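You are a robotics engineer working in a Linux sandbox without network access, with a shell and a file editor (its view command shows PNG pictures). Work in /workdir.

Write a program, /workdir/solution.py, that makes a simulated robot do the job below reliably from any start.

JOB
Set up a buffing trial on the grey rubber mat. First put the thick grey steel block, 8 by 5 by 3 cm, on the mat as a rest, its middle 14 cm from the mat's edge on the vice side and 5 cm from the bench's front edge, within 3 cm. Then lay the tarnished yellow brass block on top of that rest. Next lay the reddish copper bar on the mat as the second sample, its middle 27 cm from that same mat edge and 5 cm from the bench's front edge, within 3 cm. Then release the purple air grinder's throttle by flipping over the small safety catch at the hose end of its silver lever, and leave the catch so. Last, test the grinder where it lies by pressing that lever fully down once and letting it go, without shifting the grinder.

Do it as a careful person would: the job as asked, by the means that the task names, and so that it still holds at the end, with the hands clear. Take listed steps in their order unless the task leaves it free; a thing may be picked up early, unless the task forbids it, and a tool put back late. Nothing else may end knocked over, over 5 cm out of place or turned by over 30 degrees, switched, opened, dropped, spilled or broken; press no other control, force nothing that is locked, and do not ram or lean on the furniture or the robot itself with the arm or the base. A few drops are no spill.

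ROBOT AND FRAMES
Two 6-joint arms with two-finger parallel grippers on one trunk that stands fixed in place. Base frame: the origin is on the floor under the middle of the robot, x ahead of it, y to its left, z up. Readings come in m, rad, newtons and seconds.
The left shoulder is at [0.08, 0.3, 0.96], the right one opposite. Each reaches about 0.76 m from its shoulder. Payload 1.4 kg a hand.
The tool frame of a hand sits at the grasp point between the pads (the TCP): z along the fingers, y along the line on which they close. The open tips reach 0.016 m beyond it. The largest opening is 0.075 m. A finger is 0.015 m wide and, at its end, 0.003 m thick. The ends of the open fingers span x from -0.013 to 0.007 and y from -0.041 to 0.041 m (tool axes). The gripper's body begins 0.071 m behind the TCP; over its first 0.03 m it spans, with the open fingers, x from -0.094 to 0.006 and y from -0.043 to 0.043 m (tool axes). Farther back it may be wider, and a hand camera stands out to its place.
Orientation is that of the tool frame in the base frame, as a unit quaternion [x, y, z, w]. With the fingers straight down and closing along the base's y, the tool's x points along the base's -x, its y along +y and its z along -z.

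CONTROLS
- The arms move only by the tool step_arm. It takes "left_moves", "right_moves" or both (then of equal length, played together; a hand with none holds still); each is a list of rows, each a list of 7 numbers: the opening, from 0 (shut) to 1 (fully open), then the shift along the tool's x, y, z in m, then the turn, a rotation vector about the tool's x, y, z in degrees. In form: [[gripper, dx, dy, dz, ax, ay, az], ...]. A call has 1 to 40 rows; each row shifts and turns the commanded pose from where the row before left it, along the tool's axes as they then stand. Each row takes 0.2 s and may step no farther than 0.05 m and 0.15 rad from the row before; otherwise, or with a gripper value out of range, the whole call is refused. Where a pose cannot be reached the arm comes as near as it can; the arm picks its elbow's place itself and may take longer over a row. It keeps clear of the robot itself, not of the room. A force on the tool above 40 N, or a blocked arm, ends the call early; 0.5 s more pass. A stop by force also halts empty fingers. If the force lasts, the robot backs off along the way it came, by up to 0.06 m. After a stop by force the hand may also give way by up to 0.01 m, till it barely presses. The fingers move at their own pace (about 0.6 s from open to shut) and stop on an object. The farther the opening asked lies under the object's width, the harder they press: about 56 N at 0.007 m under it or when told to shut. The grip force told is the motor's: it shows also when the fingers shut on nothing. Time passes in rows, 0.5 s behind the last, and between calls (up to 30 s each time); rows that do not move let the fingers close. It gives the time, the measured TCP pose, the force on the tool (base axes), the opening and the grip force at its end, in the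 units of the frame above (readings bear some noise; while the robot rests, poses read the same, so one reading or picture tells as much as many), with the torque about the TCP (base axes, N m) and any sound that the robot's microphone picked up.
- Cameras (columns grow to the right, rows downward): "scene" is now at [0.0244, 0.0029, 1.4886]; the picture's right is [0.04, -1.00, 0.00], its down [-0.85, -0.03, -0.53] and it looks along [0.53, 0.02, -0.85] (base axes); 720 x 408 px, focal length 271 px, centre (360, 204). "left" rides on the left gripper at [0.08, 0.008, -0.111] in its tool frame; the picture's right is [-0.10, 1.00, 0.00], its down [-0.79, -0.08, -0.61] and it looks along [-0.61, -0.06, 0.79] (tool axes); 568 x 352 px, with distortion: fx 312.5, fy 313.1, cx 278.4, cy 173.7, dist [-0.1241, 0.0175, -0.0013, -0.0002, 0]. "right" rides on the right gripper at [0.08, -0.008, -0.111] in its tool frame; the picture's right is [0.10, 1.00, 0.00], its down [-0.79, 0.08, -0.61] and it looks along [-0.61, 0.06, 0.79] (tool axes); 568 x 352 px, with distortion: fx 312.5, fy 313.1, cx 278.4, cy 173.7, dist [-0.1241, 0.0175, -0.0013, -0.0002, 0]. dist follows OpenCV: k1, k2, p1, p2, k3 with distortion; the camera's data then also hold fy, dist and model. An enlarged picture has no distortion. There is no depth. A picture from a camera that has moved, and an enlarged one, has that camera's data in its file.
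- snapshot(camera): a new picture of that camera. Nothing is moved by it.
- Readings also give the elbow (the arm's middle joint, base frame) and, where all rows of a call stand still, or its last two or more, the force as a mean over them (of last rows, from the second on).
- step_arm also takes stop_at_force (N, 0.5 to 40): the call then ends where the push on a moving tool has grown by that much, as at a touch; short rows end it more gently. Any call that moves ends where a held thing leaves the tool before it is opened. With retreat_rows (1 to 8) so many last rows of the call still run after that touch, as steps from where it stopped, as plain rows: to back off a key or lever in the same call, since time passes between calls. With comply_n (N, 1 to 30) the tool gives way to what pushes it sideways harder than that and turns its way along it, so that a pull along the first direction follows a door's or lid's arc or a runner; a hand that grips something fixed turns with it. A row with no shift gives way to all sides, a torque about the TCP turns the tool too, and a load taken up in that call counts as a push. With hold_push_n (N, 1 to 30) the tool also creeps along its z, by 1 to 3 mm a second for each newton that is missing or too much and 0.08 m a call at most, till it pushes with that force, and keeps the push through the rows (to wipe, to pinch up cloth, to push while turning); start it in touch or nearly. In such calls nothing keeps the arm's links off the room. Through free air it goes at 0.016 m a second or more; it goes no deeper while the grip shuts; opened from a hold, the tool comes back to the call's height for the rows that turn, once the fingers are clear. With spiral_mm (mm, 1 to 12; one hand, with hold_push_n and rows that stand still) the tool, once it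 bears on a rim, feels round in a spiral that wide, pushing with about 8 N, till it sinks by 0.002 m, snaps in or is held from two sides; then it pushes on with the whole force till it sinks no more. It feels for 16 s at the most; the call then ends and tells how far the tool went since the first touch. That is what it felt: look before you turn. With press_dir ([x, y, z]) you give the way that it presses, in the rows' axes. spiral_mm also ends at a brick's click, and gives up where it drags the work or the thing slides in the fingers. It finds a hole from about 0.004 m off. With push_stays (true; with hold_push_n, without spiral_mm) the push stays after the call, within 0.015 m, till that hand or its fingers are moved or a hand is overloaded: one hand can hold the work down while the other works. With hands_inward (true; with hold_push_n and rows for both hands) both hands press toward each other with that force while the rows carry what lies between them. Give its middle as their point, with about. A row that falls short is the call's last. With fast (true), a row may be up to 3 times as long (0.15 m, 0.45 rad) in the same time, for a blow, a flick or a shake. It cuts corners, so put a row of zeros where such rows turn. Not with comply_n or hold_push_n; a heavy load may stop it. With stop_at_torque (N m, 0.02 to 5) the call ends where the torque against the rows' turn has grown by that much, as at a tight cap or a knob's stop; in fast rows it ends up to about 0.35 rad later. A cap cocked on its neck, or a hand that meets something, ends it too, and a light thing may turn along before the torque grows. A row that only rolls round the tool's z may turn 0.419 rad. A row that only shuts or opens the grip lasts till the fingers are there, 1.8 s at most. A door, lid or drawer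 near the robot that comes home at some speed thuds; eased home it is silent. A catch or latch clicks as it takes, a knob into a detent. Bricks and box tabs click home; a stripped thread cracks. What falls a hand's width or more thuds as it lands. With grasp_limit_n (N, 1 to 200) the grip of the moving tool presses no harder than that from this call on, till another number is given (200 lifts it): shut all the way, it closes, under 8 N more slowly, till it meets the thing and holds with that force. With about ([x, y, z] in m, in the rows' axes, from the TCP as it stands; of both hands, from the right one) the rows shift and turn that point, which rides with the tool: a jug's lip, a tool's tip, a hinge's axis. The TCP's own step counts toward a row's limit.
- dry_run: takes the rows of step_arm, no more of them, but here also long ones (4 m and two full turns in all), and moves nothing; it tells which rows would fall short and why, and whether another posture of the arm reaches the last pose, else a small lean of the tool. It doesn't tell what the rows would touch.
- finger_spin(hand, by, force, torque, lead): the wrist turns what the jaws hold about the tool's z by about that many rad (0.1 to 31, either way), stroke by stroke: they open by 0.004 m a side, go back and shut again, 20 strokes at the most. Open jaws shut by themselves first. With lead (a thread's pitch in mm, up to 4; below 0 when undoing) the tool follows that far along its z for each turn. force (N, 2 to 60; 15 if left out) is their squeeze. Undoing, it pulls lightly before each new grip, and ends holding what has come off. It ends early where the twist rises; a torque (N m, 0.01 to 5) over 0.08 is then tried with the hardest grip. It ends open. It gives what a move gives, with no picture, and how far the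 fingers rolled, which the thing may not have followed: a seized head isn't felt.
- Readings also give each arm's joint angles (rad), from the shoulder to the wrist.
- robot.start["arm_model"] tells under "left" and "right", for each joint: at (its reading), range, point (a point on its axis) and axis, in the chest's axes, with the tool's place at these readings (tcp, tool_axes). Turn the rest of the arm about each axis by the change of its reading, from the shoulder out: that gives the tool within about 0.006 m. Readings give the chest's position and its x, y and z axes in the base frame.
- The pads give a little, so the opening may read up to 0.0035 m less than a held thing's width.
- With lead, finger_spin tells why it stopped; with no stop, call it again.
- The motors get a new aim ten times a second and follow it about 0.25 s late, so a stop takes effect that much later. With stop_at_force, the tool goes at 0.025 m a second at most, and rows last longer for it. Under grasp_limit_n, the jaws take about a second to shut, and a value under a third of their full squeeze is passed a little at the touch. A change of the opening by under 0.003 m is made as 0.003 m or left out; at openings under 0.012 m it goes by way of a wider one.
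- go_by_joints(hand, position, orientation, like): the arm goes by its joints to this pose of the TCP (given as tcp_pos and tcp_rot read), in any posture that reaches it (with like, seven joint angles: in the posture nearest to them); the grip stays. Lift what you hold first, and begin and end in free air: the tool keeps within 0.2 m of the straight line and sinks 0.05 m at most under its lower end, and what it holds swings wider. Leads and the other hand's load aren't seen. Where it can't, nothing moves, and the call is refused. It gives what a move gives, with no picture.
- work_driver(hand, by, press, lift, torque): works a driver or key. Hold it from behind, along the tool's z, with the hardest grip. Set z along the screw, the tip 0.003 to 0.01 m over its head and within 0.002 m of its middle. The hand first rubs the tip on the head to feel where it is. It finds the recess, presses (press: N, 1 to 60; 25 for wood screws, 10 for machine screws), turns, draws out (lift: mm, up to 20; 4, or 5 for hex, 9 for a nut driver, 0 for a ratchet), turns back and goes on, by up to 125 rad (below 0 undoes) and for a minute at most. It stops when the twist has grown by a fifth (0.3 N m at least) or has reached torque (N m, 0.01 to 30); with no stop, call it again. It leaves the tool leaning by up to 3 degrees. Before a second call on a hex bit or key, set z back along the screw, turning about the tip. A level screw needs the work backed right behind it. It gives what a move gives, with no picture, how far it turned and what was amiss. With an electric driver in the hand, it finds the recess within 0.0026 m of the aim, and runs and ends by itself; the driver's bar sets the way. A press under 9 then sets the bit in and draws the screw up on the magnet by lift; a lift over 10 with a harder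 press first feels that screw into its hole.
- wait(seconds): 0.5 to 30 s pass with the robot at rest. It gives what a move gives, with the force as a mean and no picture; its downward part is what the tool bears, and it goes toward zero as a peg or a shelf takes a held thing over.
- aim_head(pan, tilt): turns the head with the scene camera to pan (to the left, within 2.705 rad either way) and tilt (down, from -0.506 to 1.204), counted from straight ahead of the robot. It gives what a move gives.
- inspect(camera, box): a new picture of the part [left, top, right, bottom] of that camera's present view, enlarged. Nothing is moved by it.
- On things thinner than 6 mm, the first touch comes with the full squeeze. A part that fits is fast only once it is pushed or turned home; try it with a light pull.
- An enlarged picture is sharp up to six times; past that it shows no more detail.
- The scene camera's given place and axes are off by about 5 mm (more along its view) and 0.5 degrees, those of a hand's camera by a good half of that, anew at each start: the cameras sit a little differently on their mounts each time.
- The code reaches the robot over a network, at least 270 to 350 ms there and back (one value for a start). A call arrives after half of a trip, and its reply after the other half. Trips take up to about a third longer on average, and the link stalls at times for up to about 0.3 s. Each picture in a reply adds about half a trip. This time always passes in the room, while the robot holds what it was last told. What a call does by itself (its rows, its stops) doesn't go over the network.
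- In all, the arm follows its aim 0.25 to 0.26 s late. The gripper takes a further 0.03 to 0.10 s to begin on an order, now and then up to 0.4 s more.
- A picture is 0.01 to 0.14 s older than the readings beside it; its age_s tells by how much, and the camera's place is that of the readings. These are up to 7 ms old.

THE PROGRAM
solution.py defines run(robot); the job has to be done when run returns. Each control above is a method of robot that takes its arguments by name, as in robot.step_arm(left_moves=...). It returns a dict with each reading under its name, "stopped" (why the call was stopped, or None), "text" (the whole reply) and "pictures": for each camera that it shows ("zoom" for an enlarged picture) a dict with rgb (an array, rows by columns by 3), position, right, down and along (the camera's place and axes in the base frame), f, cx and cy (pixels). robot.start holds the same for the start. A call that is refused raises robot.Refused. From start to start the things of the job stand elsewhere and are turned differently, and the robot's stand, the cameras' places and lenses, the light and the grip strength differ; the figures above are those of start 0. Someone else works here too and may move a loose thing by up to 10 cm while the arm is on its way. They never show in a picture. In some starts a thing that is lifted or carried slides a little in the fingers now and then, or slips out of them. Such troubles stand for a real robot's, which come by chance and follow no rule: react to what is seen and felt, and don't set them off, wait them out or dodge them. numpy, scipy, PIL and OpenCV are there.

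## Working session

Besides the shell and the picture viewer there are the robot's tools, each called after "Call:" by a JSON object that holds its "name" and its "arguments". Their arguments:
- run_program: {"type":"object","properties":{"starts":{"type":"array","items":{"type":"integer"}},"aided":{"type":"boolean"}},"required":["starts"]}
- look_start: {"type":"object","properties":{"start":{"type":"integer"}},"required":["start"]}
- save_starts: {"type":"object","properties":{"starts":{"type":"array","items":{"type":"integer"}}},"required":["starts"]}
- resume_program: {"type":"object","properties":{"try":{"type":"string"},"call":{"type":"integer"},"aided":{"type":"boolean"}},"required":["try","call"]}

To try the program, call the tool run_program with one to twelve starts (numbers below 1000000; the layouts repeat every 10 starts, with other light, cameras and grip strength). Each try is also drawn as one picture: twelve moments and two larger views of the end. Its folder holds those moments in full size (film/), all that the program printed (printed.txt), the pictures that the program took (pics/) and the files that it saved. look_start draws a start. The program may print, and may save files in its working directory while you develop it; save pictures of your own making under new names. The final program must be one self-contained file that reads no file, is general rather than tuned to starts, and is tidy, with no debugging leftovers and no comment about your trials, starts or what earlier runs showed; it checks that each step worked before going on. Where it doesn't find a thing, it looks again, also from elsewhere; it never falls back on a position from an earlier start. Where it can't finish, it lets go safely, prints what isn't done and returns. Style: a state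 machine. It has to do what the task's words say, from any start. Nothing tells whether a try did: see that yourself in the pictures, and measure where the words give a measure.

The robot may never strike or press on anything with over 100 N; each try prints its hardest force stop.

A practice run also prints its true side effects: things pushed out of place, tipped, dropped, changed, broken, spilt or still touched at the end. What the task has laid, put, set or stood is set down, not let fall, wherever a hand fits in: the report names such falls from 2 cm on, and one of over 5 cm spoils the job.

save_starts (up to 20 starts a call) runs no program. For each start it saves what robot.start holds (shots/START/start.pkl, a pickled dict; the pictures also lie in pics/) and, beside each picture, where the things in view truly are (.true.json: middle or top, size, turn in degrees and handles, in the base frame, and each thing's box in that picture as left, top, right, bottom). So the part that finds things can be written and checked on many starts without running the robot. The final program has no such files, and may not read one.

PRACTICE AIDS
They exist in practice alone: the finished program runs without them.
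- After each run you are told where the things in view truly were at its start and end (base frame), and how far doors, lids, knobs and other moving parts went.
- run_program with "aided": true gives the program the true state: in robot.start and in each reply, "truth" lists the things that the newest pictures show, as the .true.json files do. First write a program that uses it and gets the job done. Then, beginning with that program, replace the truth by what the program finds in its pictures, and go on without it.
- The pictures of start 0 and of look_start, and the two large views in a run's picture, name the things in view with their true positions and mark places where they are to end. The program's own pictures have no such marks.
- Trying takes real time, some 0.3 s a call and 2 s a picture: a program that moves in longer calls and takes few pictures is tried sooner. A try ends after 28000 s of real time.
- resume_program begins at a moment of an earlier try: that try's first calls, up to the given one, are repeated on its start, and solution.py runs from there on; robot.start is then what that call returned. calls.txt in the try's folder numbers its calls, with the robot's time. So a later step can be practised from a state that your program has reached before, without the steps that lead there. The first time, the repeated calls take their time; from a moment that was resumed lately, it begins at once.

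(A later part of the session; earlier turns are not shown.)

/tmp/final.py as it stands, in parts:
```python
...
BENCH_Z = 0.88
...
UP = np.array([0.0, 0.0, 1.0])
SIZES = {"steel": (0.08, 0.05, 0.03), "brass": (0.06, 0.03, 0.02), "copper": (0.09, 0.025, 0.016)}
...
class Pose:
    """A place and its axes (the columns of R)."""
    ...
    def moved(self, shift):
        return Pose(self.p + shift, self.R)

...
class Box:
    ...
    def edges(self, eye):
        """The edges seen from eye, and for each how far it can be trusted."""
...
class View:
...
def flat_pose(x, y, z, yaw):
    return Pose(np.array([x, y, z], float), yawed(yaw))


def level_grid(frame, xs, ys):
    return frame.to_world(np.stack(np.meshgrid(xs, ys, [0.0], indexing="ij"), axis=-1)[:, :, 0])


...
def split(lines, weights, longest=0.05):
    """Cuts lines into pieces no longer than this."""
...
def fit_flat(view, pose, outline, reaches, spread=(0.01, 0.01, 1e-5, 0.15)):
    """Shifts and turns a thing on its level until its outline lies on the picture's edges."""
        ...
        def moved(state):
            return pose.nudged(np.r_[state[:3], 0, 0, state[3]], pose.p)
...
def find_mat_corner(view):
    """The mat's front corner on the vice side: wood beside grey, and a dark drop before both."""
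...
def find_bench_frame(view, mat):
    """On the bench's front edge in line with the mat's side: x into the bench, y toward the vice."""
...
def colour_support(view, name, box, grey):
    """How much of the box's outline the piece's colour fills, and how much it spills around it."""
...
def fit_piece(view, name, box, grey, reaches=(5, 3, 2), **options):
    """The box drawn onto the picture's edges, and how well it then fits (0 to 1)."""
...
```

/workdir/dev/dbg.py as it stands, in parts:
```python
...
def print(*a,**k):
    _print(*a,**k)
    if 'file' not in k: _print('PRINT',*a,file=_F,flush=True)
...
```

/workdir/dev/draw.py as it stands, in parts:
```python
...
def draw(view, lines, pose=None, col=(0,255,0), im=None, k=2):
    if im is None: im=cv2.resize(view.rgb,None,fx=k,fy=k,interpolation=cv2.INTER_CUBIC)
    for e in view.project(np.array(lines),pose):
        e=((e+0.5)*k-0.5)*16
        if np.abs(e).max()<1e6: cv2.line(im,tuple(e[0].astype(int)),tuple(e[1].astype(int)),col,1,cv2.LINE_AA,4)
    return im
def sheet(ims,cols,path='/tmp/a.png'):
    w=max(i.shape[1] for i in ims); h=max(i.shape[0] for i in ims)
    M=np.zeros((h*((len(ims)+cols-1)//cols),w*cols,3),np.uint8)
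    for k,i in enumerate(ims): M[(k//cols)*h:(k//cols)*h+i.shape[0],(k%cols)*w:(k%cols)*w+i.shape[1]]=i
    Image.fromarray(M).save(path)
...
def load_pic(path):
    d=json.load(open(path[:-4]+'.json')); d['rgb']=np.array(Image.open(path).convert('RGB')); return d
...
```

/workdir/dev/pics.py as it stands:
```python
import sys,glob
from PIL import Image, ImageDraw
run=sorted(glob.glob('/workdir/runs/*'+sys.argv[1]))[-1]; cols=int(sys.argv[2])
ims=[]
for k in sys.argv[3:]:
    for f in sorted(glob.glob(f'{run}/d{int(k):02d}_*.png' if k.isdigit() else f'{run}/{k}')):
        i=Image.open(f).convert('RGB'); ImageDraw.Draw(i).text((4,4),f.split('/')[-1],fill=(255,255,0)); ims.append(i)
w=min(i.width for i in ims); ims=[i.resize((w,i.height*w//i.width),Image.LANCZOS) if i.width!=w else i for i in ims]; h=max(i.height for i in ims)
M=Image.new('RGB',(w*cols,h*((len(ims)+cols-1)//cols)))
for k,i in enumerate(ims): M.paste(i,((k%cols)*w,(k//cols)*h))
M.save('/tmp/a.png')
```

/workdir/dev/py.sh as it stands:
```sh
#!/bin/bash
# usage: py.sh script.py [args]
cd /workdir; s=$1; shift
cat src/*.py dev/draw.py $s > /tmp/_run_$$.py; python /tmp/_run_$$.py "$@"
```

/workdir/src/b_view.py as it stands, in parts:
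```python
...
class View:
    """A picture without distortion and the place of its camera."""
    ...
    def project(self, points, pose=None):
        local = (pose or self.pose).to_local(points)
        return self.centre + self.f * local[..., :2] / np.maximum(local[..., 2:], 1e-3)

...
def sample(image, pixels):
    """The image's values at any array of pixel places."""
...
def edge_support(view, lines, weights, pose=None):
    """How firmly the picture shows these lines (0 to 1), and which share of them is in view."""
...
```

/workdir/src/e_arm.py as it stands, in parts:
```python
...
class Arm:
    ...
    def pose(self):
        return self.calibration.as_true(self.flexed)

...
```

Call:
{"name": "resume_program", "arguments": {"try": "050_start103", "call": 152, "aided": true}}

```text
start 103: the program ran to its end; ended at 301 s after 2 calls; force stops 0; side effects: brass block is still touched; picture: runs/052_start103/film.png
truly, at the start (base frame, m): rough steel block middle [0.491, 0.155, 0.895], turned 34.0 degrees; rubber bench mat top [0.525, -0.21, 0.888], turned -90.0 degrees; tarnished brass block middle [0.618, 0.163, 0.89], turned 36.0 degrees; tarnished copper bar middle [0.529, 0.266, 0.888], turned 0.0 degrees; throttle lever middle [0.601, -0.049, 0.942], turned to -0.0 degrees (shut 0.0, open 10.0); vice jaw middle [0.418, 0.388, 0.955], slid to -0.0004 (shut -0.036, open 0.07); vice handle middle [0.324, 0.388, 0.933], turned to -39.4 degrees (shut 0.0, open 360.0); vice tommy bar middle [0.321, 0.43, 0.882], slid to -0.0 (shut 0.0, open 0.132); air hose coupler middle [0.58, -0.147, 0.908], turned -12.0 degrees; coupler locking sleeve middle [0.584, -0.126, 0.908], slid to -0.0 (shut 0.0, open 0.005); fine buffing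 disc middle [0.635, 0.107, 0.909], turned -12.0 degrees; lamp power switch middle [0.429, -0.05, 0.767], turned to 14.0 degrees (shut -14.0, open 14.0); grinder spindle middle [0.631, 0.086, 0.909], turned to 0.0 degrees (shut 0.0, open 360.0); rubber bench mat middle [0.681, -0.294, 0.884], turned -91.0 degrees; air die grinder middle [0.602, -0.043, 0.912], turned -12.0 degrees; steel bushing middle [0.725, 0.088, 0.888], turned -90.0 degrees
truly, at the end (base frame, m): rough steel block middle [0.497, -0.076, 0.903], turned 0.0 degrees; rubber bench mat top [0.525, -0.21, 0.888], turned -90.0 degrees; tarnished brass block middle [0.468, -0.079, 0.981], turned 0.0 degrees; tarnished copper bar middle [0.529, 0.266, 0.888], turned 0.0 degrees; throttle lever middle [0.631, -0.055, 0.937], turned to -0.0 degrees (shut 0.0, open 10.0); coupler locking sleeve middle [0.596, -0.129, 0.909], slid to -0.0 (shut 0.0, open 0.005); air hose coupler middle [0.591, -0.149, 0.909], turned -12.0 degrees; air die grinder middle [0.616, -0.047, 0.912], turned -12.0 degrees; lamp power switch middle [0.429, -0.05, 0.767], turned to 14.0 degrees (shut -14.0, open 14.0); grinder spindle middle [0.642, 0.084, 0.909], turned to -13.0 degrees (shut 0.0, open 360.0); fine buffing disc middle [0.647, 0.104, 0.909], turned -12.0 degrees; rubber bench mat middle [0.681, -0.295, 0.884], turned -91.0 degrees; steel bushing middle [0.725, 0.088, 0.888], turned -90.0 degrees; oil bottle nozzle cap middle [0.793, -0.012, 1.03], turned -90.0 degrees; cutting oil bottle middle [0.793, -0.012, 0.953], turned -90.0 degrees; wash bottle middle [0.826, -0.107, 0.969], turned -90.0 degrees
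truly, parts that move: throttle lever turns from 0 (shut) to 10 (open) degrees: -0 at the start, -0 to -0 on the way, -0 at the end; vice jaw slides from -36 (shut) to 70 (open) mm: -0.4 at the start, -0.4 to -0.4 on the way, -0.4 at the end; vice handle turns from 0 (shut) to 360 (open) degrees: -39.4 at the start, -39.4 to -39.4 on the way, -39.4 at the end; vice tommy bar slides from 0 (shut) to 132 (open) mm: -0 at the start, -0 to -0 on the way, -0 at the end; coupler locking sleeve slides from 0 (shut) to 5 (open) mm: -0 at the start, -0 to -0 on the way, -0 at the end; lamp power switch turns from -14 (shut) to 14 (open) degrees: 14 at the start, 14 to 14 on the way, 14 at the end; grinder spindle turns from 0 (shut) to 360 (open) degrees: 0 at the start, -13 to 0 on the way, -13 at the end
left_tcp_pos [0.4663, -0.0751, 0.9859]
left_tcp_rot [0.012, 0.898, 0.005, 0.439]
left_width 0.0298
left_ft_force [4.9, -7.1, -1.2]
[ -1.    1.1 127.9]
```

Call:
{"name": "resume_program", "arguments": {"try": "050_start103", "call": 151, "aided": true}}

```text
start 103: the program ran to its end; ended at 295 s after 2 calls; force stops 0; side effects: brass block is still touched; picture: runs/053_start103/film.png
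truly, at the start (base frame, m): rough steel block middle [0.491, 0.155, 0.895], turned 34.0 degrees; rubber bench mat top [0.525, -0.21, 0.888], turned -90.0 degrees; tarnished brass block middle [0.618, 0.163, 0.89], turned 36.0 degrees; tarnished copper bar middle [0.529, 0.266, 0.888], turned 0.0 degrees; throttle lever middle [0.601, -0.049, 0.942], turned to -0.0 degrees (shut 0.0, open 10.0); vice jaw middle [0.418, 0.388, 0.955], slid to -0.0004 (shut -0.036, open 0.07); vice handle middle [0.324, 0.388, 0.933], turned to -39.4 degrees (shut 0.0, open 360.0); vice tommy bar middle [0.321, 0.43, 0.882], slid to -0.0 (shut 0.0, open 0.132); air hose coupler middle [0.58, -0.147, 0.908], turned -12.0 degrees; coupler locking sleeve middle [0.584, -0.126, 0.908], slid to -0.0 (shut 0.0, open 0.005); fine buffing disc middle [0.635, 0.107, 0.909], turned -12.0 degrees; lamp power switch middle [0.429, -0.05, 0.767], turned to 14.0 degrees (shut -14.0, open 14.0); grinder spindle middle [0.631, 0.086, 0.909], turned to 0.0 degrees (shut 0.0, open 360.0); rubber bench mat middle [0.681, -0.294, 0.884], turned -91.0 degrees; air die grinder middle [0.602, -0.043, 0.912], turned -12.0 degrees; steel bushing middle [0.725, 0.088, 0.888], turned -90.0 degrees
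truly, at the end (base frame, m): rough steel block middle [0.497, -0.076, 0.903], turned 0.0 degrees; rubber bench mat top [0.525, -0.21, 0.888], turned -90.0 degrees; tarnished brass block middle [0.62, 0.164, 0.918], turned 24.0 degrees; tarnished copper bar middle [0.529, 0.266, 0.888], turned 0.0 degrees; throttle safety catch middle [0.6, -0.088, 0.948], turned to -0.0 degrees (shut 0.0, open 65.0); throttle lever middle [0.607, -0.05, 0.942], turned to -0.0 degrees (shut 0.0, open 10.0); fine buffing disc middle [0.638, 0.107, 0.909], turned -12.0 degrees; grinder spindle middle [0.633, 0.086, 0.909], turned to -5.1 degrees (shut 0.0, open 360.0); steel bushing middle [0.725, 0.088, 0.888], turned -90.0 degrees; drilled steel strap middle [0.771, 0.133, 0.881], turned -129.0 degrees; stainless rag can middle [0.75, 0.29, 0.971], turned -90.0 degrees; centre drill middle [0.798, 0.125, 0.883], turned -105.0 degrees; air die grinder middle [0.605, -0.044, 0.913], turned -12.0 degrees; tapered steel shim middle [0.821, 0.158, 0.881], turned -100.0 degrees; short steel key middle [0.824, 0.095, 0.885], turned -67.0 degrees; pin punch middle [0.825, 0.071, 0.885], turned 174.0 degrees
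truly, parts that move: throttle lever turns from 0 (shut) to 10 (open) degrees: -0 at the start, -0 to -0 on the way, -0 at the end; vice jaw slides from -36 (shut) to 70 (open) mm: -0.4 at the start, -0.4 to -0.4 on the way, -0.4 at the end; vice handle turns from 0 (shut) to 360 (open) degrees: -39.4 at the start, -39.4 to -39.4 on the way, -39.4 at the end; vice tommy bar slides from 0 (shut) to 132 (open) mm: -0 at the start, -0 to -0 on the way, -0 at the end; coupler locking sleeve slides from 0 (shut) to 5 (open) mm: -0 at the start, -0 to -0 on the way, -0 at the end; lamp power switch turns from -14 (shut) to 14 (open) degrees: 14 at the start, 14 to 14 on the way, 14 at the end; grinder spindle turns from 0 (shut) to 360 (open) degrees: 0 at the start, -5.1 to 0 on the way, -5.1 at the end; throttle safety catch turns from 0 (shut) to 65 (open) degrees: -0 at the start, -0 to -0 on the way, -0 at the end
left_tcp_pos [0.6181, 0.1633, 0.9223]
left_tcp_rot [-0.177, 0.884, 0.102, 0.421]
left_width 0.0298
left_ft_force [-3.4, 2.0, -6.5]
[ 23.5   1.8 128.7]
```

```bash
cd /workdir && cat src/i_tool.py; sed -n 1,62p src/d_body.py; sed -n '/^def fit_grinder/,/^def find_vice/p' src/c_find.py | head -120; grep -n "^def " src/c_find.py | tail -14
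```

```text
# ---------------------------------------------------------------- working the grinder

CATCH_HOLD = np.array([0.0, -0.002, 0.013])  # where the fingertips go, in the catch's frame
FINGER_BACK = np.array([-0.003, FULL_OPENING / 2 + 0.005, 0.001])  # on an open finger's outer face
TOUCH, FULL_PUSH = 2.0, 20.0  # N; too little to move the lever, and ample to bring it to its stop
MOST_GIVE = 0.315  # how far the command may lie below the hand for a moment


def catch_grasps():
    """Places, axes and costs of the poses in which a hand may pinch the catch from the side."""
    swings, tilts = np.array(list(itertools.product(np.linspace(-2.5, 2.5, 11), np.radians(np.arange(35, 72, 2))))).T
    R = aimed(0.14 * swings - np.pi / 2, tilts)
    return CATCH_HOLD - R @ TIP, R, swings ** 2 + ((tilts - 0.75) / 0.2) ** 2


def lever_grasps():
    """The same for the lever: the hand lies on its side, with the lower finger flat across it.
    Under a mere fingertip the grinder would roll away."""
    swings = np.linspace(-2.5, 2.5, 11)
    R = aimed(0.22 * swings - 1.7, np.radians(81)) @ yawed(-np.pi / 2)
    return -R @ FINGER_BACK, R, swings ** 2


def twist_catch(arm, grinder, start, lean):
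    """Turns the pinched catch about its hinge until it clicks; gives the lean reached.
    A pure twist, unlike a push, does not shove the grinder along the mat."""
    pivot = catch_frame(grinder, 0).p + arm.reading.p - start.p
    held, done = Pose(arm.reading.p, arm.aim.R), 0.0
    for goal in CATCH_FLIPPED - lean + np.radians([-10, -5, -2, 1, 4, 7]):
        if goal > done:
            angles = np.linspace(done, goal, 2 + int((goal - done) / 0.045))[1:]
            arm.play([held.nudged(np.r_[0, 0, 0, angle * grinder.R[:, 1]], pivot) for angle in angles])
            done = goal
            if arm.clicked and goal > CATCH_FLIPPED - lean - 0.15:
                break
    return lean + done


def leave_catch(arm, grinder, lean):
    """Draws the slightly opened fingers out along the catch; the lower one has little room."""
    arm.set_opening(0.008)
    out = catch_frame(grinder, lean).R[:, 2]
    arm.close_in(arm.pose.moved(0.02 * out), step=0.003)
    arm.close_in(arm.pose.moved(0.015 * UP))


def level_frames(grinder, shares):
    """Frames on the lever while it rolls these shares of the way to the top; they do not roll along."""
    return [Pose(lever_frame(righted(grinder, share), 0).p, lever_frame(righted(grinder), 0).R) for share in shares]


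def feel_lever(arm, grinder, grasp):
    """Lays the finger on the lever and rolls that to the top; gives the grinder's pose as felt."""
    poses = [frame @ grasp for frame in level_frames(grinder, np.r_[0, 0, 0, np.linspace(0, 1, 4)])]
    arm.bear_down(poses, TOUCH * np.minimum(np.arange(1, 8) / 3, 1))
    miss = arm.pose.p - poses[-1].p
    if np.abs(miss).max() > 0.008:
        raise Setback("the finger did not meet the lever")
    return righted(grinder).moved(miss)


def stroke_lever(arm, grinder, grasp):
    """Presses the lever and lets it up again in one call. The arm would count as blocked if it
    were left pressing, or if it gave way too far."""
    hand, tried = lever_frame(grinder, LEVER_TRAVEL) @ grasp, np.array([0, FULL_PUSH])
    peak = np.interp(MOST_GIVE, [arm.linkage.sag(hand.p, hand.R, force) for force in tried], tried)
    rising = np.linspace(TOUCH, peak, 16)
    forces = np.r_[rising[1:], rising[-2::-1], TOUCH / 2, 0, 0]
    angles = np.interp(forces, (0.2 * peak, 0.6 * peak), (0, LEVER_TRAVEL))
    arm.bear_down([lever_frame(grinder, angle) @ grasp for angle in angles], forces)


# ---------------------------------------------------------------- the robot's body

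FULL_OPENING = 0.075
TIP = np.array([0.005, 0.0, 0.013])  # the fingers' lowest corner, in the tool frame
# Slices through a finger: z, the x of its slanted edge, its thickness.
FINGER = np.array([[0.013, -0.004, 0.003], [0.002, -0.012, 0.005], [-0.012, -0.024, 0.007],
                   [-0.024, -0.037, 0.012], [-0.036, -0.052, 0.017], [-0.046, -0.070, 0.021],
                   [-0.054, -0.094, 0.024], [-0.071, -0.094, 0.024]])


def aimed(heading, tilt, lean=0.0):
    """Tool axes for fingers that point down, tilted forward along the heading, leaning sideways."""
    heading, tilt, lean = np.broadcast_arrays(heading, tilt, lean)
    angles = np.stack([heading, lean, np.pi - tilt], axis=-1)
    return Rotation.from_euler("ZXY", angles.reshape(-1, 3)).as_matrix().reshape(heading.shape + (3, 3))


def hand_balls(opening):
    """Balls (x, y, z, radius) that cover the hand, in the tool frame."""
    balls = []
    for z, far, thick in FINGER:
        for x in np.linspace(0.006, far, 2 + int((0.006 - far) / 0.016)):
            for side in (-1, 1):
                balls += [(x, side * (opening / 2 + out), z, 0.0) for out in (0.0, thick)]
    for x, y in itertools.product(np.linspace(-0.094, 0.006, 6), np.linspace(-0.044, 0.044, 5)):
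        balls += [(x, y, -0.072, 0.0), (x, y, -0.1, 0.0)]
    balls += [(-0.044, 0, z, 0.032) for z in (-0.12, -0.145)]
    balls += [(x, 0, -0.167, 0.04) for x in (-0.044, -0.09)]
    balls += [(x, 0, -0.128, 0.007) for x in (0.0, 0.02, 0.04, 0.06)]
    balls.append((0.083, 0, -0.128, 0.014))
    return np.array(balls)


def box_balls(box):
    """Points on a box's edges and faces, in the form of hand_balls."""
    steps = [np.linspace(-s / 2, s / 2, 2 + int(s / 0.018)) for s in box.size]
    points = box.pose.to_world(list(itertools.product(*steps)))
    return np.column_stack([points, np.zeros(len(points))])


class Linkage:
    """Closed-form postures of one arm."""

    STIFFNESS = np.array([80, 80, 80, 10, 10, 10])  # N m per rad
    FRICTION = np.array([4, 0, 9, 8, 6, 4.5]) / 1000  # how far a turning joint trails, in rad
    FRICTION_BY_REACH = np.array([0, 0.024, 0, 0, 0, 0])

    def __init__(self, model, chest):
        points, axes = np.array(model["point"]) + chest, np.array(model["axis"])
        self.limits = np.array(model["range"])[[1, 3, 4, 5, 6]]
        self.base = np.array([*points[0, :2], points[1, 2]])
        self.offset = np.linalg.norm(points[1] - self.base)
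        self.upper, self.fore = np.linalg.norm(np.diff(points[2:5], axis=0), axis=1)
        along = np.linalg.lstsq(np.column_stack([axes[5], -axes[6]]), points[6] - points[5], rcond=None)[0]
        wrist = points[5] + along[0] * axes[5]
        self.link = np.linalg.norm(wrist - points[4])
        self.wrist = np.array(model["tool_axes"]) @ (wrist - model["tcp"] - chest)
        bend = np.arccos(unit(points[3] - points[2]) @ unit(points[4] - points[3]))
        self.crook = model["at"][3] - bend
        self.drag = 0.9  # the share of the friction that commands allow for

def fit_grinder(view, rough, grey):
    """The grinder's pose near a rough one, and its catch's lean; None for what does not show."""
    fits = [fit_flat(view, Pose(rough.p, yawed(rough.yaw + swing)), grinder_outline, (12, 8, 4, 2))
            for swing in np.linspace(-0.24, 0.24, 9)]
    pose, firm, seen = max(fits, key=lambda fit: fit[1])
    if firm < 0.7 or seen < 0.5:
        return None, None
    pose = find_roll(view, pose, grey)
    return pose, find_lean(view, pose)


def vice_boxes(vice):
    """The vice, in a frame on the bench under the middle of its base plate's front edge."""
    return [span_box(vice, *bounds) for bounds in (
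        ((0.0, 0.125), (-0.09, 0.09), (0.0, 0.021)),
        ((0.035, 0.07), (-0.083, 0.083), (0.0, 0.032)),
        ((0.0, 0.173), (-0.047, 0.047), (0.0, 0.116)),
        ((-0.066, 0.03), (-0.067, 0.067), (0.07, 0.154)),
        ((0.03, 0.075), (-0.06, 0.06), (0.07, 0.14)),
        ((-0.045, 0.005), (-0.025, 0.025), (0.1, 0.163)),
        ((-0.115, -0.04), (-0.066, 0.066), (-0.02, 0.135)),
        ((-0.15, -0.1), (-0.03, 0.09), (-0.05, 0.075)))]


def grinder_boxes(grinder):
    """Body, lever, catch, spindle, disc and the first stretch of the hose."""
    return [span_box(grinder, *bounds) for bounds in (
        ((-0.082, 0.078), (-0.02, 0.02), (-0.02, 0.02)),
        ((-0.077, 0.03), (-0.008, 0.008), (0.02, 0.043)),
        ((-0.07, -0.04), (-0.006, 0.006), (0.02, 0.052)),
        ((0.078, 0.12), (-0.01, 0.01), (-0.01, 0.01)),
        ((0.12, 0.14), (-0.026, 0.026), (-0.026, 0.026)),
        ((-0.33, -0.082), (-0.012, 0.012), (-0.02, 0.011)))]


def vice_outline(_):
    lines = [[(0.005, -0.104, 0.005), (0.18, -0.104, 0.005)], [(0.184, -0.1, 0.005), (0.184, -0.06, 0.005)],
             [(0.08, -0.0455, 0.114), (0.168, -0.0455, 0.114)], [(0.08, 0.0455, 0.114), (0.168, 0.0455, 0.114)],
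             [(0.171, -0.04, 0.114), (0.171, 0.04, 0.114)], [(-0.062, -0.06, 0.143), (-0.062, 0.06, 0.143)]]
    return np.array(lines), np.ones(len(lines))


def find_vice(view, bench, grey):
177:def grinder_outline(eye):
192:def lever_outline(eye):
201:def rolled(grinder, angle):
205:def righted(grinder, share=1.0):
211:def catch_frame(grinder, lean):
216:def lever_frame(grinder, angle):
222:def find_roll(view, grinder, grey):
238:def find_lean(view, grinder):
253:def find_sleeve(view, bench, grey):
279:def fit_grinder(view, rough, grey):
290:def vice_boxes(vice):
303:def grinder_boxes(grinder):
314:def vice_outline(_):
321:def find_vice(view, bench, grey):
```

```bash
cd /workdir && cat runs/050_start100/printed.txt | cut -c1-150; python dev/pics.py 050_start100 3 pics/{062,083,092,098,110,129,134,146,159,164,176,211}_zoom.png; sed -n 201,252p src/c_find.py
```

```text
reach: the brass is no longer where it was
grip: the brass is not in the hand
grip: the brass is not in the hand
grip: the brass is not in the hand
grip: the brass is not in the hand
Not found: brass
Not done: brass, copper, catch, lever
def rolled(grinder, angle):
    return Pose(grinder.p, yawed(grinder.yaw) @ turn((angle, 0, 0)))


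def righted(grinder, share=1.0):
    """Where the grinder would lie if it rolled this share of the way until its lever is on top."""
    roll = np.arctan2(grinder.R[2, 1], grinder.R[2, 2])
    return rolled(grinder, (1 - share) * roll).moved(yawed(grinder.yaw)[:, 1] * (AXIS_Z - MAT_Z) * share * roll)


def catch_frame(grinder, lean):
    """On the catch's hinge, with z along the catch."""
    return grinder @ Pose(CATCH_PIVOT, turn((0, lean, 0)))


def lever_frame(grinder, angle):
    """On the lever's top near its free end, with z square to it, when it is pressed by this angle."""
    spot = Pose(np.array([0.019, 0.0, 0.042]) - LEVER_PIVOT, turn((0, -0.11, 0)))
    return grinder @ Pose(LEVER_PIVOT, turn((0, angle, 0))) @ spot


def find_roll(view, grinder, grey):
    """The grinder turned about its axis until the lever's edges and its bare face fit the picture."""
    face = [(x, y, z) for x, z in np.linspace(LEVER_TOP[0], LEVER_TOP[2], 12) for y in (-0.004, 0, 0.004)]

    def score(angle):
        pose = rolled(grinder, angle)
        lines, _ = lever_outline(pose.to_local(view.pose.p))
        ends = view.project(pose.to_world(lines))
        normals = unit(ends[:, 1] - ends[:, 0])[:, ::-1] * (-1, 1)
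        slopes = view.slope_across(np.linspace(ends[:, 0], ends[:, 1], 12), normals).mean(axis=0)
        purple = likeness(sample(view.tones, view.project(pose.to_world(face))), "purple", grey).mean()
        return np.sqrt(np.linalg.norm(slopes, axis=-1)).mean() * (1 - purple) * (1 - 0.2 * abs(angle))
    angles = np.radians(np.arange(-50, 50, 0.25))
    return rolled(grinder, angles[ndimage.gaussian_filter1d([score(angle) for angle in angles], 3).argmax()])


def find_lean(view, grinder):
    """The catch's lean, from the edges of its two wire legs; None if they do not show."""
    legs = np.linspace([(0, -0.0045, 0.003), (0, 0.0045, 0.003)], [(0, -0.004, 0.021), (0, 0.004, 0.021)], 14)
    leans, shifts = np.radians(np.arange(-24, 62)), np.linspace(-0.003, 0.003, 13)
    widths = np.linspace(-0.0012, 0.0012, 5) * view.f / view.pose.to_local(grinder.p)[2]
    scores = []
    for lean in leans:
        pixels = view.project(catch_frame(grinder, lean).to_world(legs) + shifts[:, None, None, None] * grinder.R[:, 0])
        normals = unit(pixels[0, -1] - pixels[0, 0])[:, ::-1] * (-1, 1)
        slopes = [np.linalg.norm(view.slope_across(pixels + width * normals, normals), axis=-1) for width in widths]
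        scores.append(np.sqrt(np.mean(slopes, axis=0)).mean(axis=(1, 2)) * (1 - 0.05 * (shifts / 0.003) ** 2))
    scores = ndimage.gaussian_filter(scores, 1).max(axis=1)
    return leans[scores.argmax()] if scores.max() > 0.21 else None
```

View /tmp/a.png

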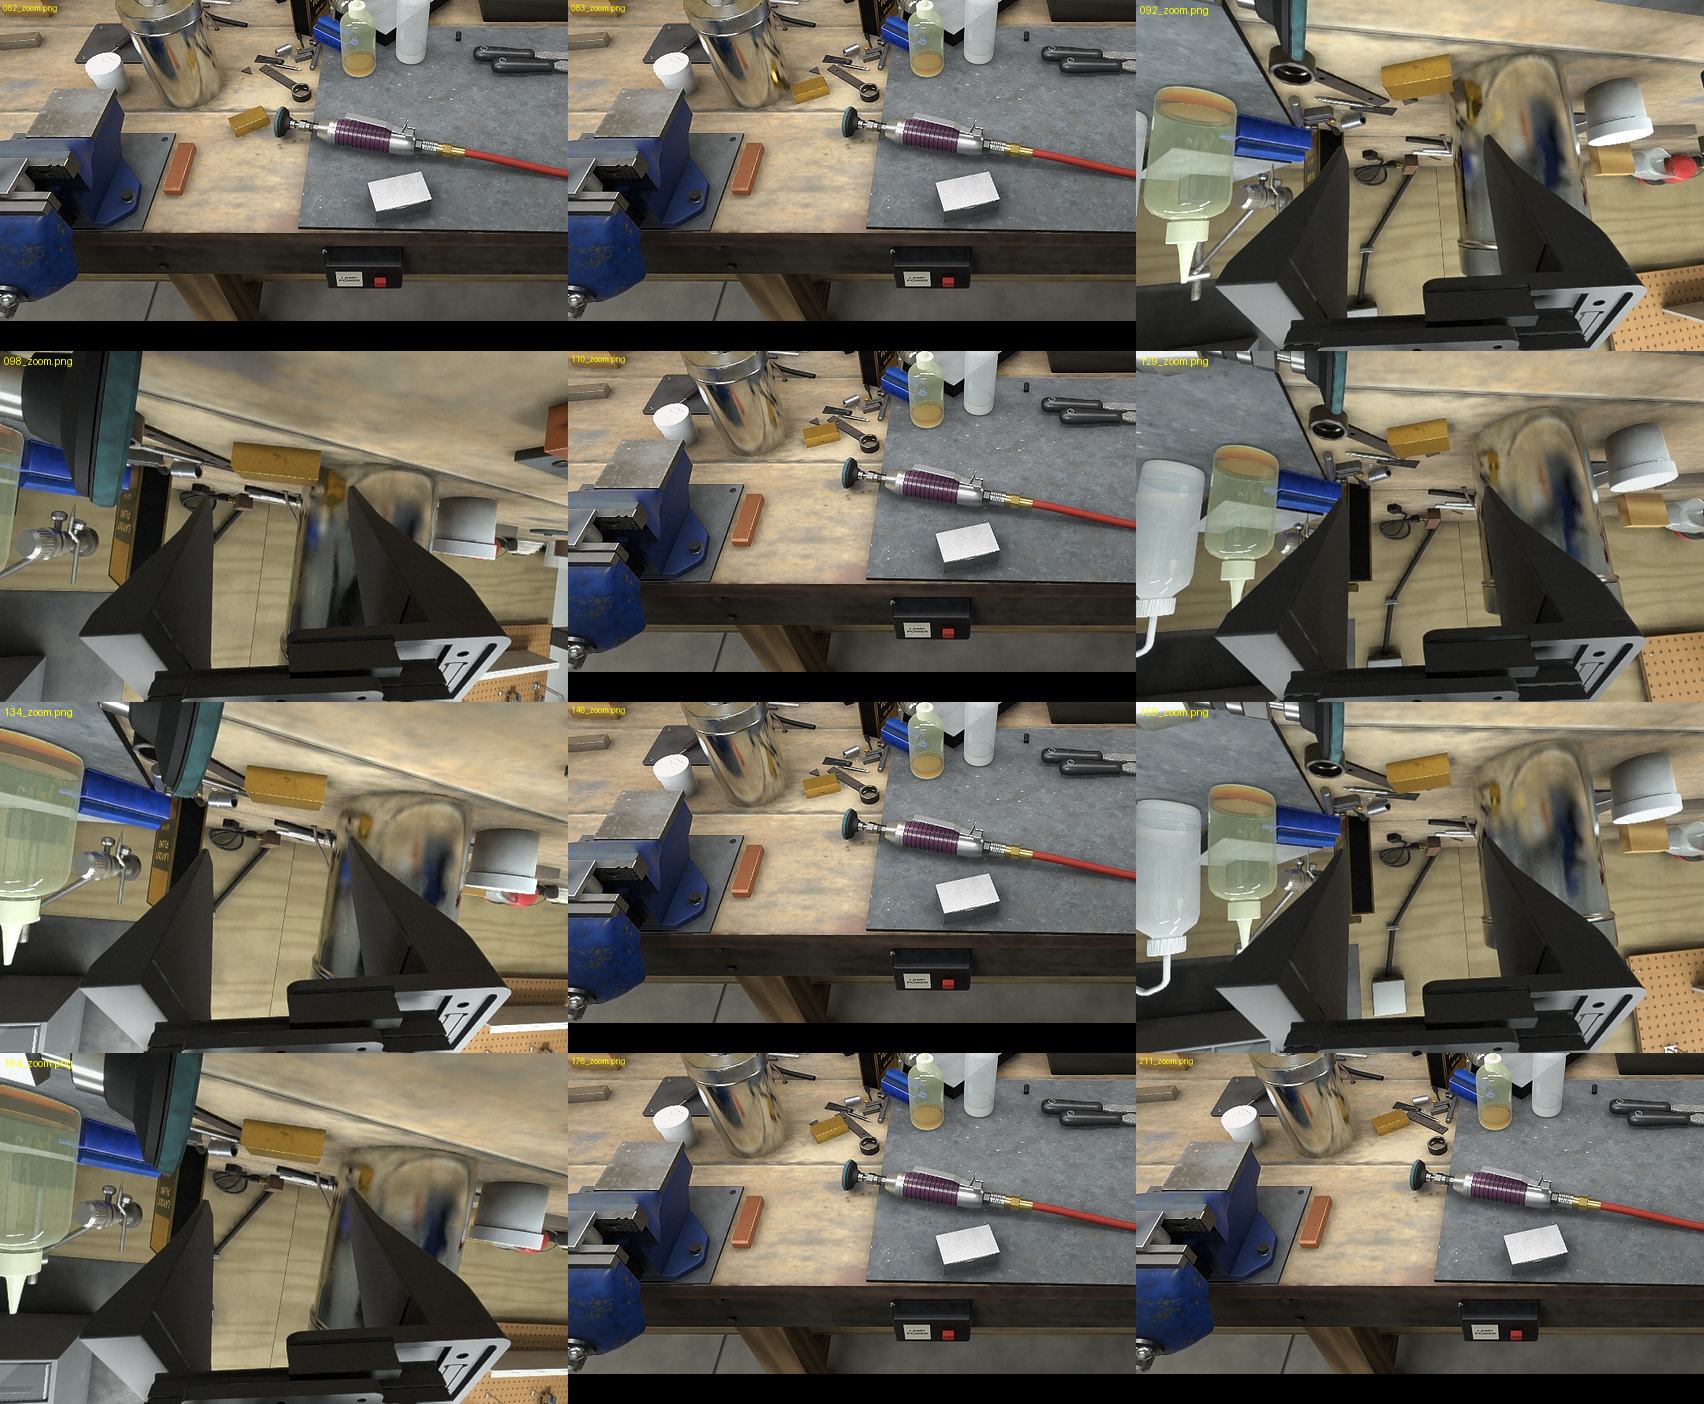

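```bash
cd /workdir && cat dev/draw.py | head -40; ls shots/0 shots/0/pics; cat > /tmp/col.py <<'E'
import glob,json,os,pickle,sys,re
from PIL import Image
np.set_printoptions(precision=3,suppress=True,linewidth=200)
def load(f):
    d=json.load(open(f)); d['rgb']=np.array(Image.open(f[:-5]+'.png').convert('RGB')); return View(d)
NAMES={'steel':'rough steel block','brass':'tarnished brass block','copper':'tarnished copper bar'}
seen=set(); out=[]
for run in sorted(glob.glob('runs/0*'),reverse=True):
    k=int(run.split('start')[1])
    if k in seen or int(run[5:8])<20: continue
    fs=sorted(glob.glob(run+'/pics/*_scene.json'))
    fs=[f for f in fs if 10<int(os.path.basename(f)[:3])<25]
    if not fs: continue
    n=int(os.path.basename(fs[0])[:3]); f=f'{run}/pics/{n+1:03d}_zoom.json'
    if not os.path.exists(f): continue
    wide=load(fs[0]); view=load(f); mat=find_mat_corner(wide)
    if not mat: continue
    seen.add(k)
    mat,firm,_=fit_flat(view,mat,mat_outline,(7,3,2)); edge=find_bench_frame(view,mat)
    patch = level_grid(mat, np.arange(0.02, 0.25, 0.01), np.arange(-0.3, -0.02, 0.01))
    g3=np.median(sample(view.tones, view.project(patch)), axis=(0, 1)); grey=g3[1:]
    T=json.load(open(f'shots/{k%10}/pics/000_scene.true.json')); T=T if isinstance(T,list) else T['things']
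    row=dict(k=k,f=f,mat=(mat.p,mat.R),edge=(edge.p,edge.R),grey=grey,boxes={})
    txt=f'{k:3d} g{g3} '
    wood=np.median(sample(view.tones, view.project(level_grid(edge,np.arange(0.02,0.2,0.01),np.arange(0.02,0.18,0.01)))),axis=(0,1))-g3
    for name in SIZES:
        t=[x for x in T if x['name']==NAMES[name]]
        if not t: continue
        t=t[0]; size=np.array(SIZES[name]); best=None
        for dx,dy,q in itertools.product((-.006,0,.006),(-.006,0,.006),(0,1)):
            b=Box(flat_pose(t['centre'][0]+dx,t['centre'][1]+dy,BENCH_Z+size[2]/2,np.radians(t.get('turn',t.get('turned',0)))+q*np.pi/2),size)
            p,firm,_=fit_flat(view,b.pose,Box(flat_pose(0,0,0,0),size).edges,(5,3,2))
            if best is None or firm>best[0]: best=firm,Box(p,size)
        b=best[1]; row['boxes'][name]=(b.pose.p,b.pose.R)
        top=level_grid(b.pose.moved(size[2]/2*UP),np.linspace(-.35,.35,8)*size[0],np.linspace(-.3,.3,5)*size[1])
        c=np.median(sample(view.tones,view.project(top)),axis=(0,1))-g3
        txt+=f'{name[0]}{c} {best[0]:.2f}/{fit_piece(view,name,b,grey)[1]:.2f} '
    print(txt+f'w{wood}',flush=True); out.append(row)
pickle.dump(out,open('dev/overviews.pkl','wb'))
E
head -c 600 shots/0/pics/000_scene.true.json
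```

```text
import pickle, json, time, sys
from PIL import Image
np.set_printoptions(precision=4, suppress=True, linewidth=200)
def draw(view, lines, pose=None, col=(0,255,0), im=None, k=2):
    if im is None: im=cv2.resize(view.rgb,None,fx=k,fy=k,interpolation=cv2.INTER_CUBIC)
    for e in view.project(np.array(lines),pose):
        e=((e+0.5)*k-0.5)*16
        if np.abs(e).max()<1e6: cv2.line(im,tuple(e[0].astype(int)),tuple(e[1].astype(int)),col,1,cv2.LINE_AA,4)
    return im
def sheet(ims,cols,path='/tmp/a.png'):
    w=max(i.shape[1] for i in ims); h=max(i.shape[0] for i in ims)
    M=np.zeros((h*((len(ims)+cols-1)//cols),w*cols,3),np.uint8)
    for k,i in enumerate(ims): M[(k//cols)*h:(k//cols)*h+i.shape[0],(k%cols)*w:(k%cols)*w+i.shape[1]]=i
    Image.fromarray(M).save(path)
NAMES={'steel':'rough steel block','brass':'tarnished brass block','copper':'tarnished copper bar'}
def true_box(truth,name):
    t=[t for t in truth if t['name']==NAMES[name]]
    if not t: return None
    t=t[0]
    return Box(Pose(np.array(t['centre']),yawed(np.radians(t['yaw']))),np.array(t['size']))
import glob, os
def load_pic(path):
    d=json.load(open(path[:-4]+'.json')); d['rgb']=np.array(Image.open(path).convert('RGB')); return d
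def layout(k):
    T={}
    for kk in (k%10,k%10+10):
        for c in ['scene','left','right']:
            for t in json.load(open(f'/workdir/shots/{kk}/pics/000_{c}.true.json'))['things']:
                if 'centre' in t: T.setdefault(t['name'],t)
    return list(T.values())
def stand(k):
    m=[t for t in layout(k) if t['name']=='rubber bench mat'][0]['centre']
    return np.array([m[0]-0.631,m[1]+0.244,0])
class FakeCal:
    def correct(s,r,p): s.arm.error=r.step_to(p)
class FakeArm:
    pose=property(lambda s:s.reading.nudged(s.error,s.reading.p)); flexed=property(lambda s:s.reading)
    def __init__(s): s.calibration=FakeCal(); s.calibration.arm=s
def unflat(b):
    P=lambda q:None if q is None else Pose(*q)
shots/0:
pics
start.pkl

shots/0/pics:
000_left.json
000_left.png
000_left.true.json
000_right.json
000_right.png
000_right.true.json
000_scene.json
000_scene.png
000_scene.true.json
{"time_s": 0.0, "things": [{"name": "rough steel block", "centre": [0.453, 0.228, 0.895], "size": [0.08, 0.05, 0.03], "yaw": -55.0, "tilt": 0, "foot_top_z": [0.88, 0.91], "box": [267, 171, 304, 203]}, {"name": "rubber bench mat", "top": [0.475, -0.16, 0.888], "size": [0.44, 0.12], "yaw": -90.0}, {"name": "tarnished brass block", "centre": [0.605, 0.217, 0.89], "size": [0.06, 0.03, 0.02], "yaw": 121.0, "tilt": 0, "foot_top_z": [0.88, 0.9], "box": [287, 139, 310, 156]}, {"name": "tarnished copper bar", "centre": [0.508, 0.307, 0.888], "size": [0.09, 0.025, 0.016], "yaw": 0.0, "tilt": 0, "foot_to
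```

```bash
cd /workdir && sed -i "s/t.get('turn',t.get('turned',0))/t['yaw']/; s/T=json.load(open(f'shots.*/T=layout(k)/; s/itertools.product((-.006,0,.006),(-.006,0,.006),(0,1))/itertools.product((-.006,0,.006),(-.006,0,.006),(0,))/; s/precision=3/precision=2/" /tmp/col.py && time dev/py.sh /tmp/col.py > /tmp/col.txt; sed 's/  */ /g; s/\[ /[/g; s/0\././g' /tmp/col.txt | cut -c1-135
```

```text
106 g[4.97 -.02 -.02] s[.41 .03 .01] .93/.95 b[-.03 .25 .7 ] .99/.98 c[-.19 .45 .35] .98/.92 w[.29 .12 .18]
103 g[4.8 -.01 -.04] s[.45 .03 .02] .91/.90 b[-.07 .26 .72] .98/.96 c[-.18 .46 .36] .99/.95 w[.31 .12 .18]
100 g[4.89 -.03 -.01] s[.39 .03 .02] .94/.95 b[-.08 .26 .73] .99/.98 c[-.18 .45 .36] .98/.93 w[.33 .12 .17]
109 g[5.02 -.05 -.05] s[.46 .03 .02] .93/.95 b[-.09 .26 .74] .99/.97 c[-.25 .44 .35] .98/.93 w[.33 .12 .18]
108 g[4.83 -.07 -.06] s[.35 .04 .02] .93/.94 b[-.13 .25 .67] .98/.95 c[-.33 .43 .31] .98/.92 w[.25 .12 .18]
107 g[4.93 .01 . ] s[.43 .03 .02] .93/.95 b[-.08 .24 .69] .99/.97 c[-.18 .45 .36] .99/.95 w[.29 .12 .18]
105 g[4.8 -.03 -.02] s[.35 .03 .03] .91/.93 b[-.07 .26 .73] .99/.97 c[-.21 .45 .36] .98/.95 w[.29 .12 .18]
104 g[4.9 -.1 -.08] s[.47 .04 .01] .92/.95 b[-.02 .24 .67] .98/.96 c[-.2 .46 .36] .99/.92 w[.33 .12 .18]
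102 g[4.94 -.07 -.07] s[.33 .03 .02] .93/.92 b[-.1 .25 .7 ] .98/.97 c[-.22 .43 .32] .98/.93 w[.2 .12 .17]
101 g[5.03 -. -.01] s[.41 .03 .01] .91/.94 b[-.13 .25 .7 ] .98/.96 c[-.23 .43 .32] .86/.75 w[.3 .12 .18]
 77 g[5.12 -.06 -.05] s[.4 .03 .02] .93/.94 b[-.1 .24 .69] .99/.97 c[-.19 .44 .36] .98/.95 w[.28 .12 .17]
 76 g[4.97 -.06 -.09] s[.38 .03 .02] .93/.94 b[-.05 .25 .7 ] .98/.97 c[-.19 .45 .36] .98/.92 w[.29 .12 .18]
 74 g[4.86 -.07 -.06] s[.5 .03 .02] .94/.95 b[. .24 .66] .98/.96 c[-.19 .46 .36] .98/.92 w[.34 .12 .18]
 71 g[4.94 -.06 -.03] s[.41 .03 .02] .92/.94 b[-.14 .25 .7 ] .98/.96 c[-.24 .44 .33] .98/.90 w[.3 .12 .18]
 75 g[4.95 -.06 -.03] s[.33 .04 .02] .91/.93 b[-.09 .26 .73] .99/.97 c[-.21 .45 .36] .98/.95 w[.28 .12 .18]
 73 g[4.8 -.03 -.02] s[.44 .03 .02] .92/.90 b[-.07 .26 .73] .98/.96 c[-.16 .45 .36] .99/.95 w[.32 .12 .18]
 72 g[5.06 -.07 -.07] s[.34 .04 .02] .92/.92 b[-.09 .25 .71] .99/.97 c[-.19 .43 .33] .98/.93 w[.21 .12 .18]
 61 g[4.8 -.06 -.03] s[.42 .03 .02] .91/.94 b[-.13 .26 .7 ] .98/.95 c[-.23 .44 .33] .98/.91 w[.31 .12 .18]
 70 g[4.59 -.04 -.04] s[.38 .03 .02] .93/.95 b[-.1 .27 .73] .99/.97 c[-.18 .46 .37] .98/.91 w[.35 .12 .18]
 69 g[4.92 -.04 -.03] s[.44 .03 .02] .92/.94 b[-.08 .26 .74] .99/.97 c[-.24 .45 .35] .98/.92 w[.34 .12 .18]
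 68 g[4.86 -.05 -.04] s[.32 .04 .02] .91/.93 b[-.14 .25 .68] .97/.95 c[-.31 .43 .31] .98/.92 w[.26 .12 .18]
 67 g[4.84 -.03 .01] s[.41 .03 .02] .93/.95 b[-.1 .25 .69] .99/.97 c[-.18 .47 .37] .99/.94 w[.3 .12 .18]
 44 g[4.97 .02 .01] s[.47 .03 .01] .92/.94 b[-.02 .23 .67] .99/.97 c[-.21 .44 .37] .99/.94 w[.32 .11 .18]
 32 g[5.03 -.01 -.02] s[.33 .03 .02] .93/.93 b[-.1 .24 .72] .99/.98 c[-.21 .42 .34] .98/.94 w[.21 .11 .17]
 5 g[4.92 -.03 -.01] s[.35 .04 .02] .91/.93 b[-.08 .25 .73] .99/.97 c[-.19 .45 .36] .99/.95 w[.28 .12 .18]
 0 g[4.96 -.08 -.09] s[.38 .04 .02] .94/.95 b[.14 .12 .21] .66/.60 c[-.2 .45 .35] .86/.93 w[.31 .12 .17]
 66 g[4.95 -.03 -.03] s[.41 .04 .02] .93/.95 b[-.03 .26 .71] .99/.98 c[-.2 .45 .35] .98/.92 w[.29 .12 .18]
 65 g[4.95 -.09 -.07] s[.39 .04 .02] .92/.94 b[-.05 .26 .72] .99/.97 c[-.19 .46 .35] .98/.95 w[.28 .13 .18]
 64 g[4.76 -.04 -.05] s[.47 .03 .02] .92/.94 b[-.01 .24 .67] .98/.96 c[-.18 .46 .36] .99/.92 w[.35 .12 .18]
 63 g[4.97 -.02 -.03] s[.39 .03 .02] .91/.92 b[-.09 .25 .73] .98/.96 c[-.18 .44 .36] .99/.95 w[.31 .12 .18]
 62 g[5.09 -.06 -.05] s[.35 .03 .02] .93/.93 b[-.09 .24 .71] .98/.97 c[-.23 .43 .32] .98/.93 w[.19 .12 .17]
 59 g[4.91 -.06 -.04] s[.41 .04 .02] .92/.93 b[-.09 .26 .74] .98/.97 c[-.23 .45 .35] .98/.92 w[.34 .13 .18]
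 58 g[5.11 -.06 -.06] s[.34 .03 .02] .92/.93 b[-.12 .23 .67] .97/.96 c[-.32 .42 .3 ] .98/.93 w[.25 .12 .17]
 57 g[4.98 -.06 -.07] s[.42 .03 .02] .93/.94 b[-.09 .25 .68] .99/.97 c[-.17 .46 .36] .98/.94 w[.3 .12 .18]
 56 g[4.88 -.04 -.06] s[.41 .04 .02] .95/.96 b[-.03 .25 .71] .99/.98 c[-.2 .45 .35] .98/.92 w[.28 .12 .18]
 51 g[4.95 -.03 -.01] s[.4 .03 .01] .91/.93 b[-.13 .25 .71] .98/.96 c[-.21 .43 .34] .91/.81 w[.3 .12 .17]
 50 g[4.88 -.04 -.06] s[.4 .04 .02] .94/.95 b[-.09 .26 .72] .99/.98 c[-.2 .46 .35] .99/.92 w[.33 .12 .17]
 46 g[5.08 -.05 -.07] s[.39 .04 .04] .93/.94 b[-.03 .24 .68] .98/.97 c[-.21 .42 .35] .98/.93 w[.26 .11 .17]
 31 g[4.83 -.06 -.04] s[.39 .03 .01] .91/.93 b[-.14 .26 .7 ] .98/.95 c[-.24 .44 .33] .97/.90 w[.3 .12 .18]
 3 g[4.92 -.05 -.07] s[.44 .04 .02] .93/.93 b[-.06 .26 .72] .98/.96 c[-.18 .46 .35] .99/.95 w[.32 .12 .18]
 21 g[5.14 -.02 -.03] s[.36 .03 .02] .91/.93 b[-.14 .24 .71] .98/.96 c[-.24 .43 .34] .98/.91 w[.3 .1 .18]
 20 g[4.87 -.04 -.02] s[.4 .03 .02] .93/.95 b[-.08 .26 .73] .99/.98 c[-.16 .45 .36] .98/.92 w[.34 .12 .18]
 23 g[4.82 -.06 -.06] s[.41 .03 .02] .91/.90 b[-.07 .27 .72] .98/.96 c[-.19 .46 .35] .98/.94 w[.32 .12 .18]
real	1m48.137s
user	1m32.001s
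sys	0m0.570s
```

```bash
cd /workdir && cat > /tmp/t1.py <<'E'
np.set_printoptions(precision=3,suppress=True,linewidth=200)
L=[m for t,m in pickle.load(open('runs/051_start106/log.pkl','rb')) if t=='match']
for m in L[:1]+L[-1:]: print(m['bench']['grey'])
b=[m['bench'] for m in L if 'steel' in m['bench']['pieces'] and m['bench']['pieces']['steel'][0][0][1]<0][0]
grey=b['grey']; box=Box(Pose(*b['pieces']['steel'][0]),b['pieces']['steel'][1]); print(box.pose.p)
ims=[]
for n in (204,206,257):
    view=View(load_pic(f'runs/051_start106/pics/{n}_zoom.png'))
    bx,fit=fit_piece(view,'steel',box,grey,(12,6,3))
    lines,w=bx.edges(view.pose.p)
    top=level_grid(bx.pose.moved(0.015*UP),np.linspace(-.03,.03,8),np.linspace(-.015,.015,5))
    around=level_grid(bx.pose.moved(-0.015*UP),np.linspace(-.07,-.05,8),np.linspace(-.015,.015,5))
    print(n,view.f,fit,edge_support(view,lines,w),colour_support(view,'steel',bx,grey),np.median(sample(view.tones,view.project(top)),axis=(0,1)),np.median(sample(view.tones,view.project(around)),axis=(0,1)))
    ims.append(draw(view,lines,k=1))
sheet(ims,2)
E
dev/py.sh /tmp/t1.py
```

```text
[-0.021 -0.022]
[-0.021 -0.022]
[ 0.499 -0.082  0.903]
204 634.2 0.9455012668661364 (np.float64(0.8933332237346581), np.float64(1.0)) [np.float64(0.8732549816695948), np.float64(0.5754419750816016)] [ 5.439  0.009 -0.018] [ 4.774 -0.025 -0.024]
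206 1986.4 0.5585218379002345 (np.float64(0.5585218379002345), np.float64(1.0)) [np.float64(0.8595601774078813), np.float64(0.5634535314620651)] [ 5.434  0.009 -0.017] [ 4.761 -0.026 -0.022]
257 1986.4 0.41419340644266656 (np.float64(0.4924203116228278), np.float64(1.0)) [np.float64(0.2940919598782654), np.float64(0.5506709874432723)] [5.157 0.179 0.566] [ 4.741 -0.023 -0.023]
```

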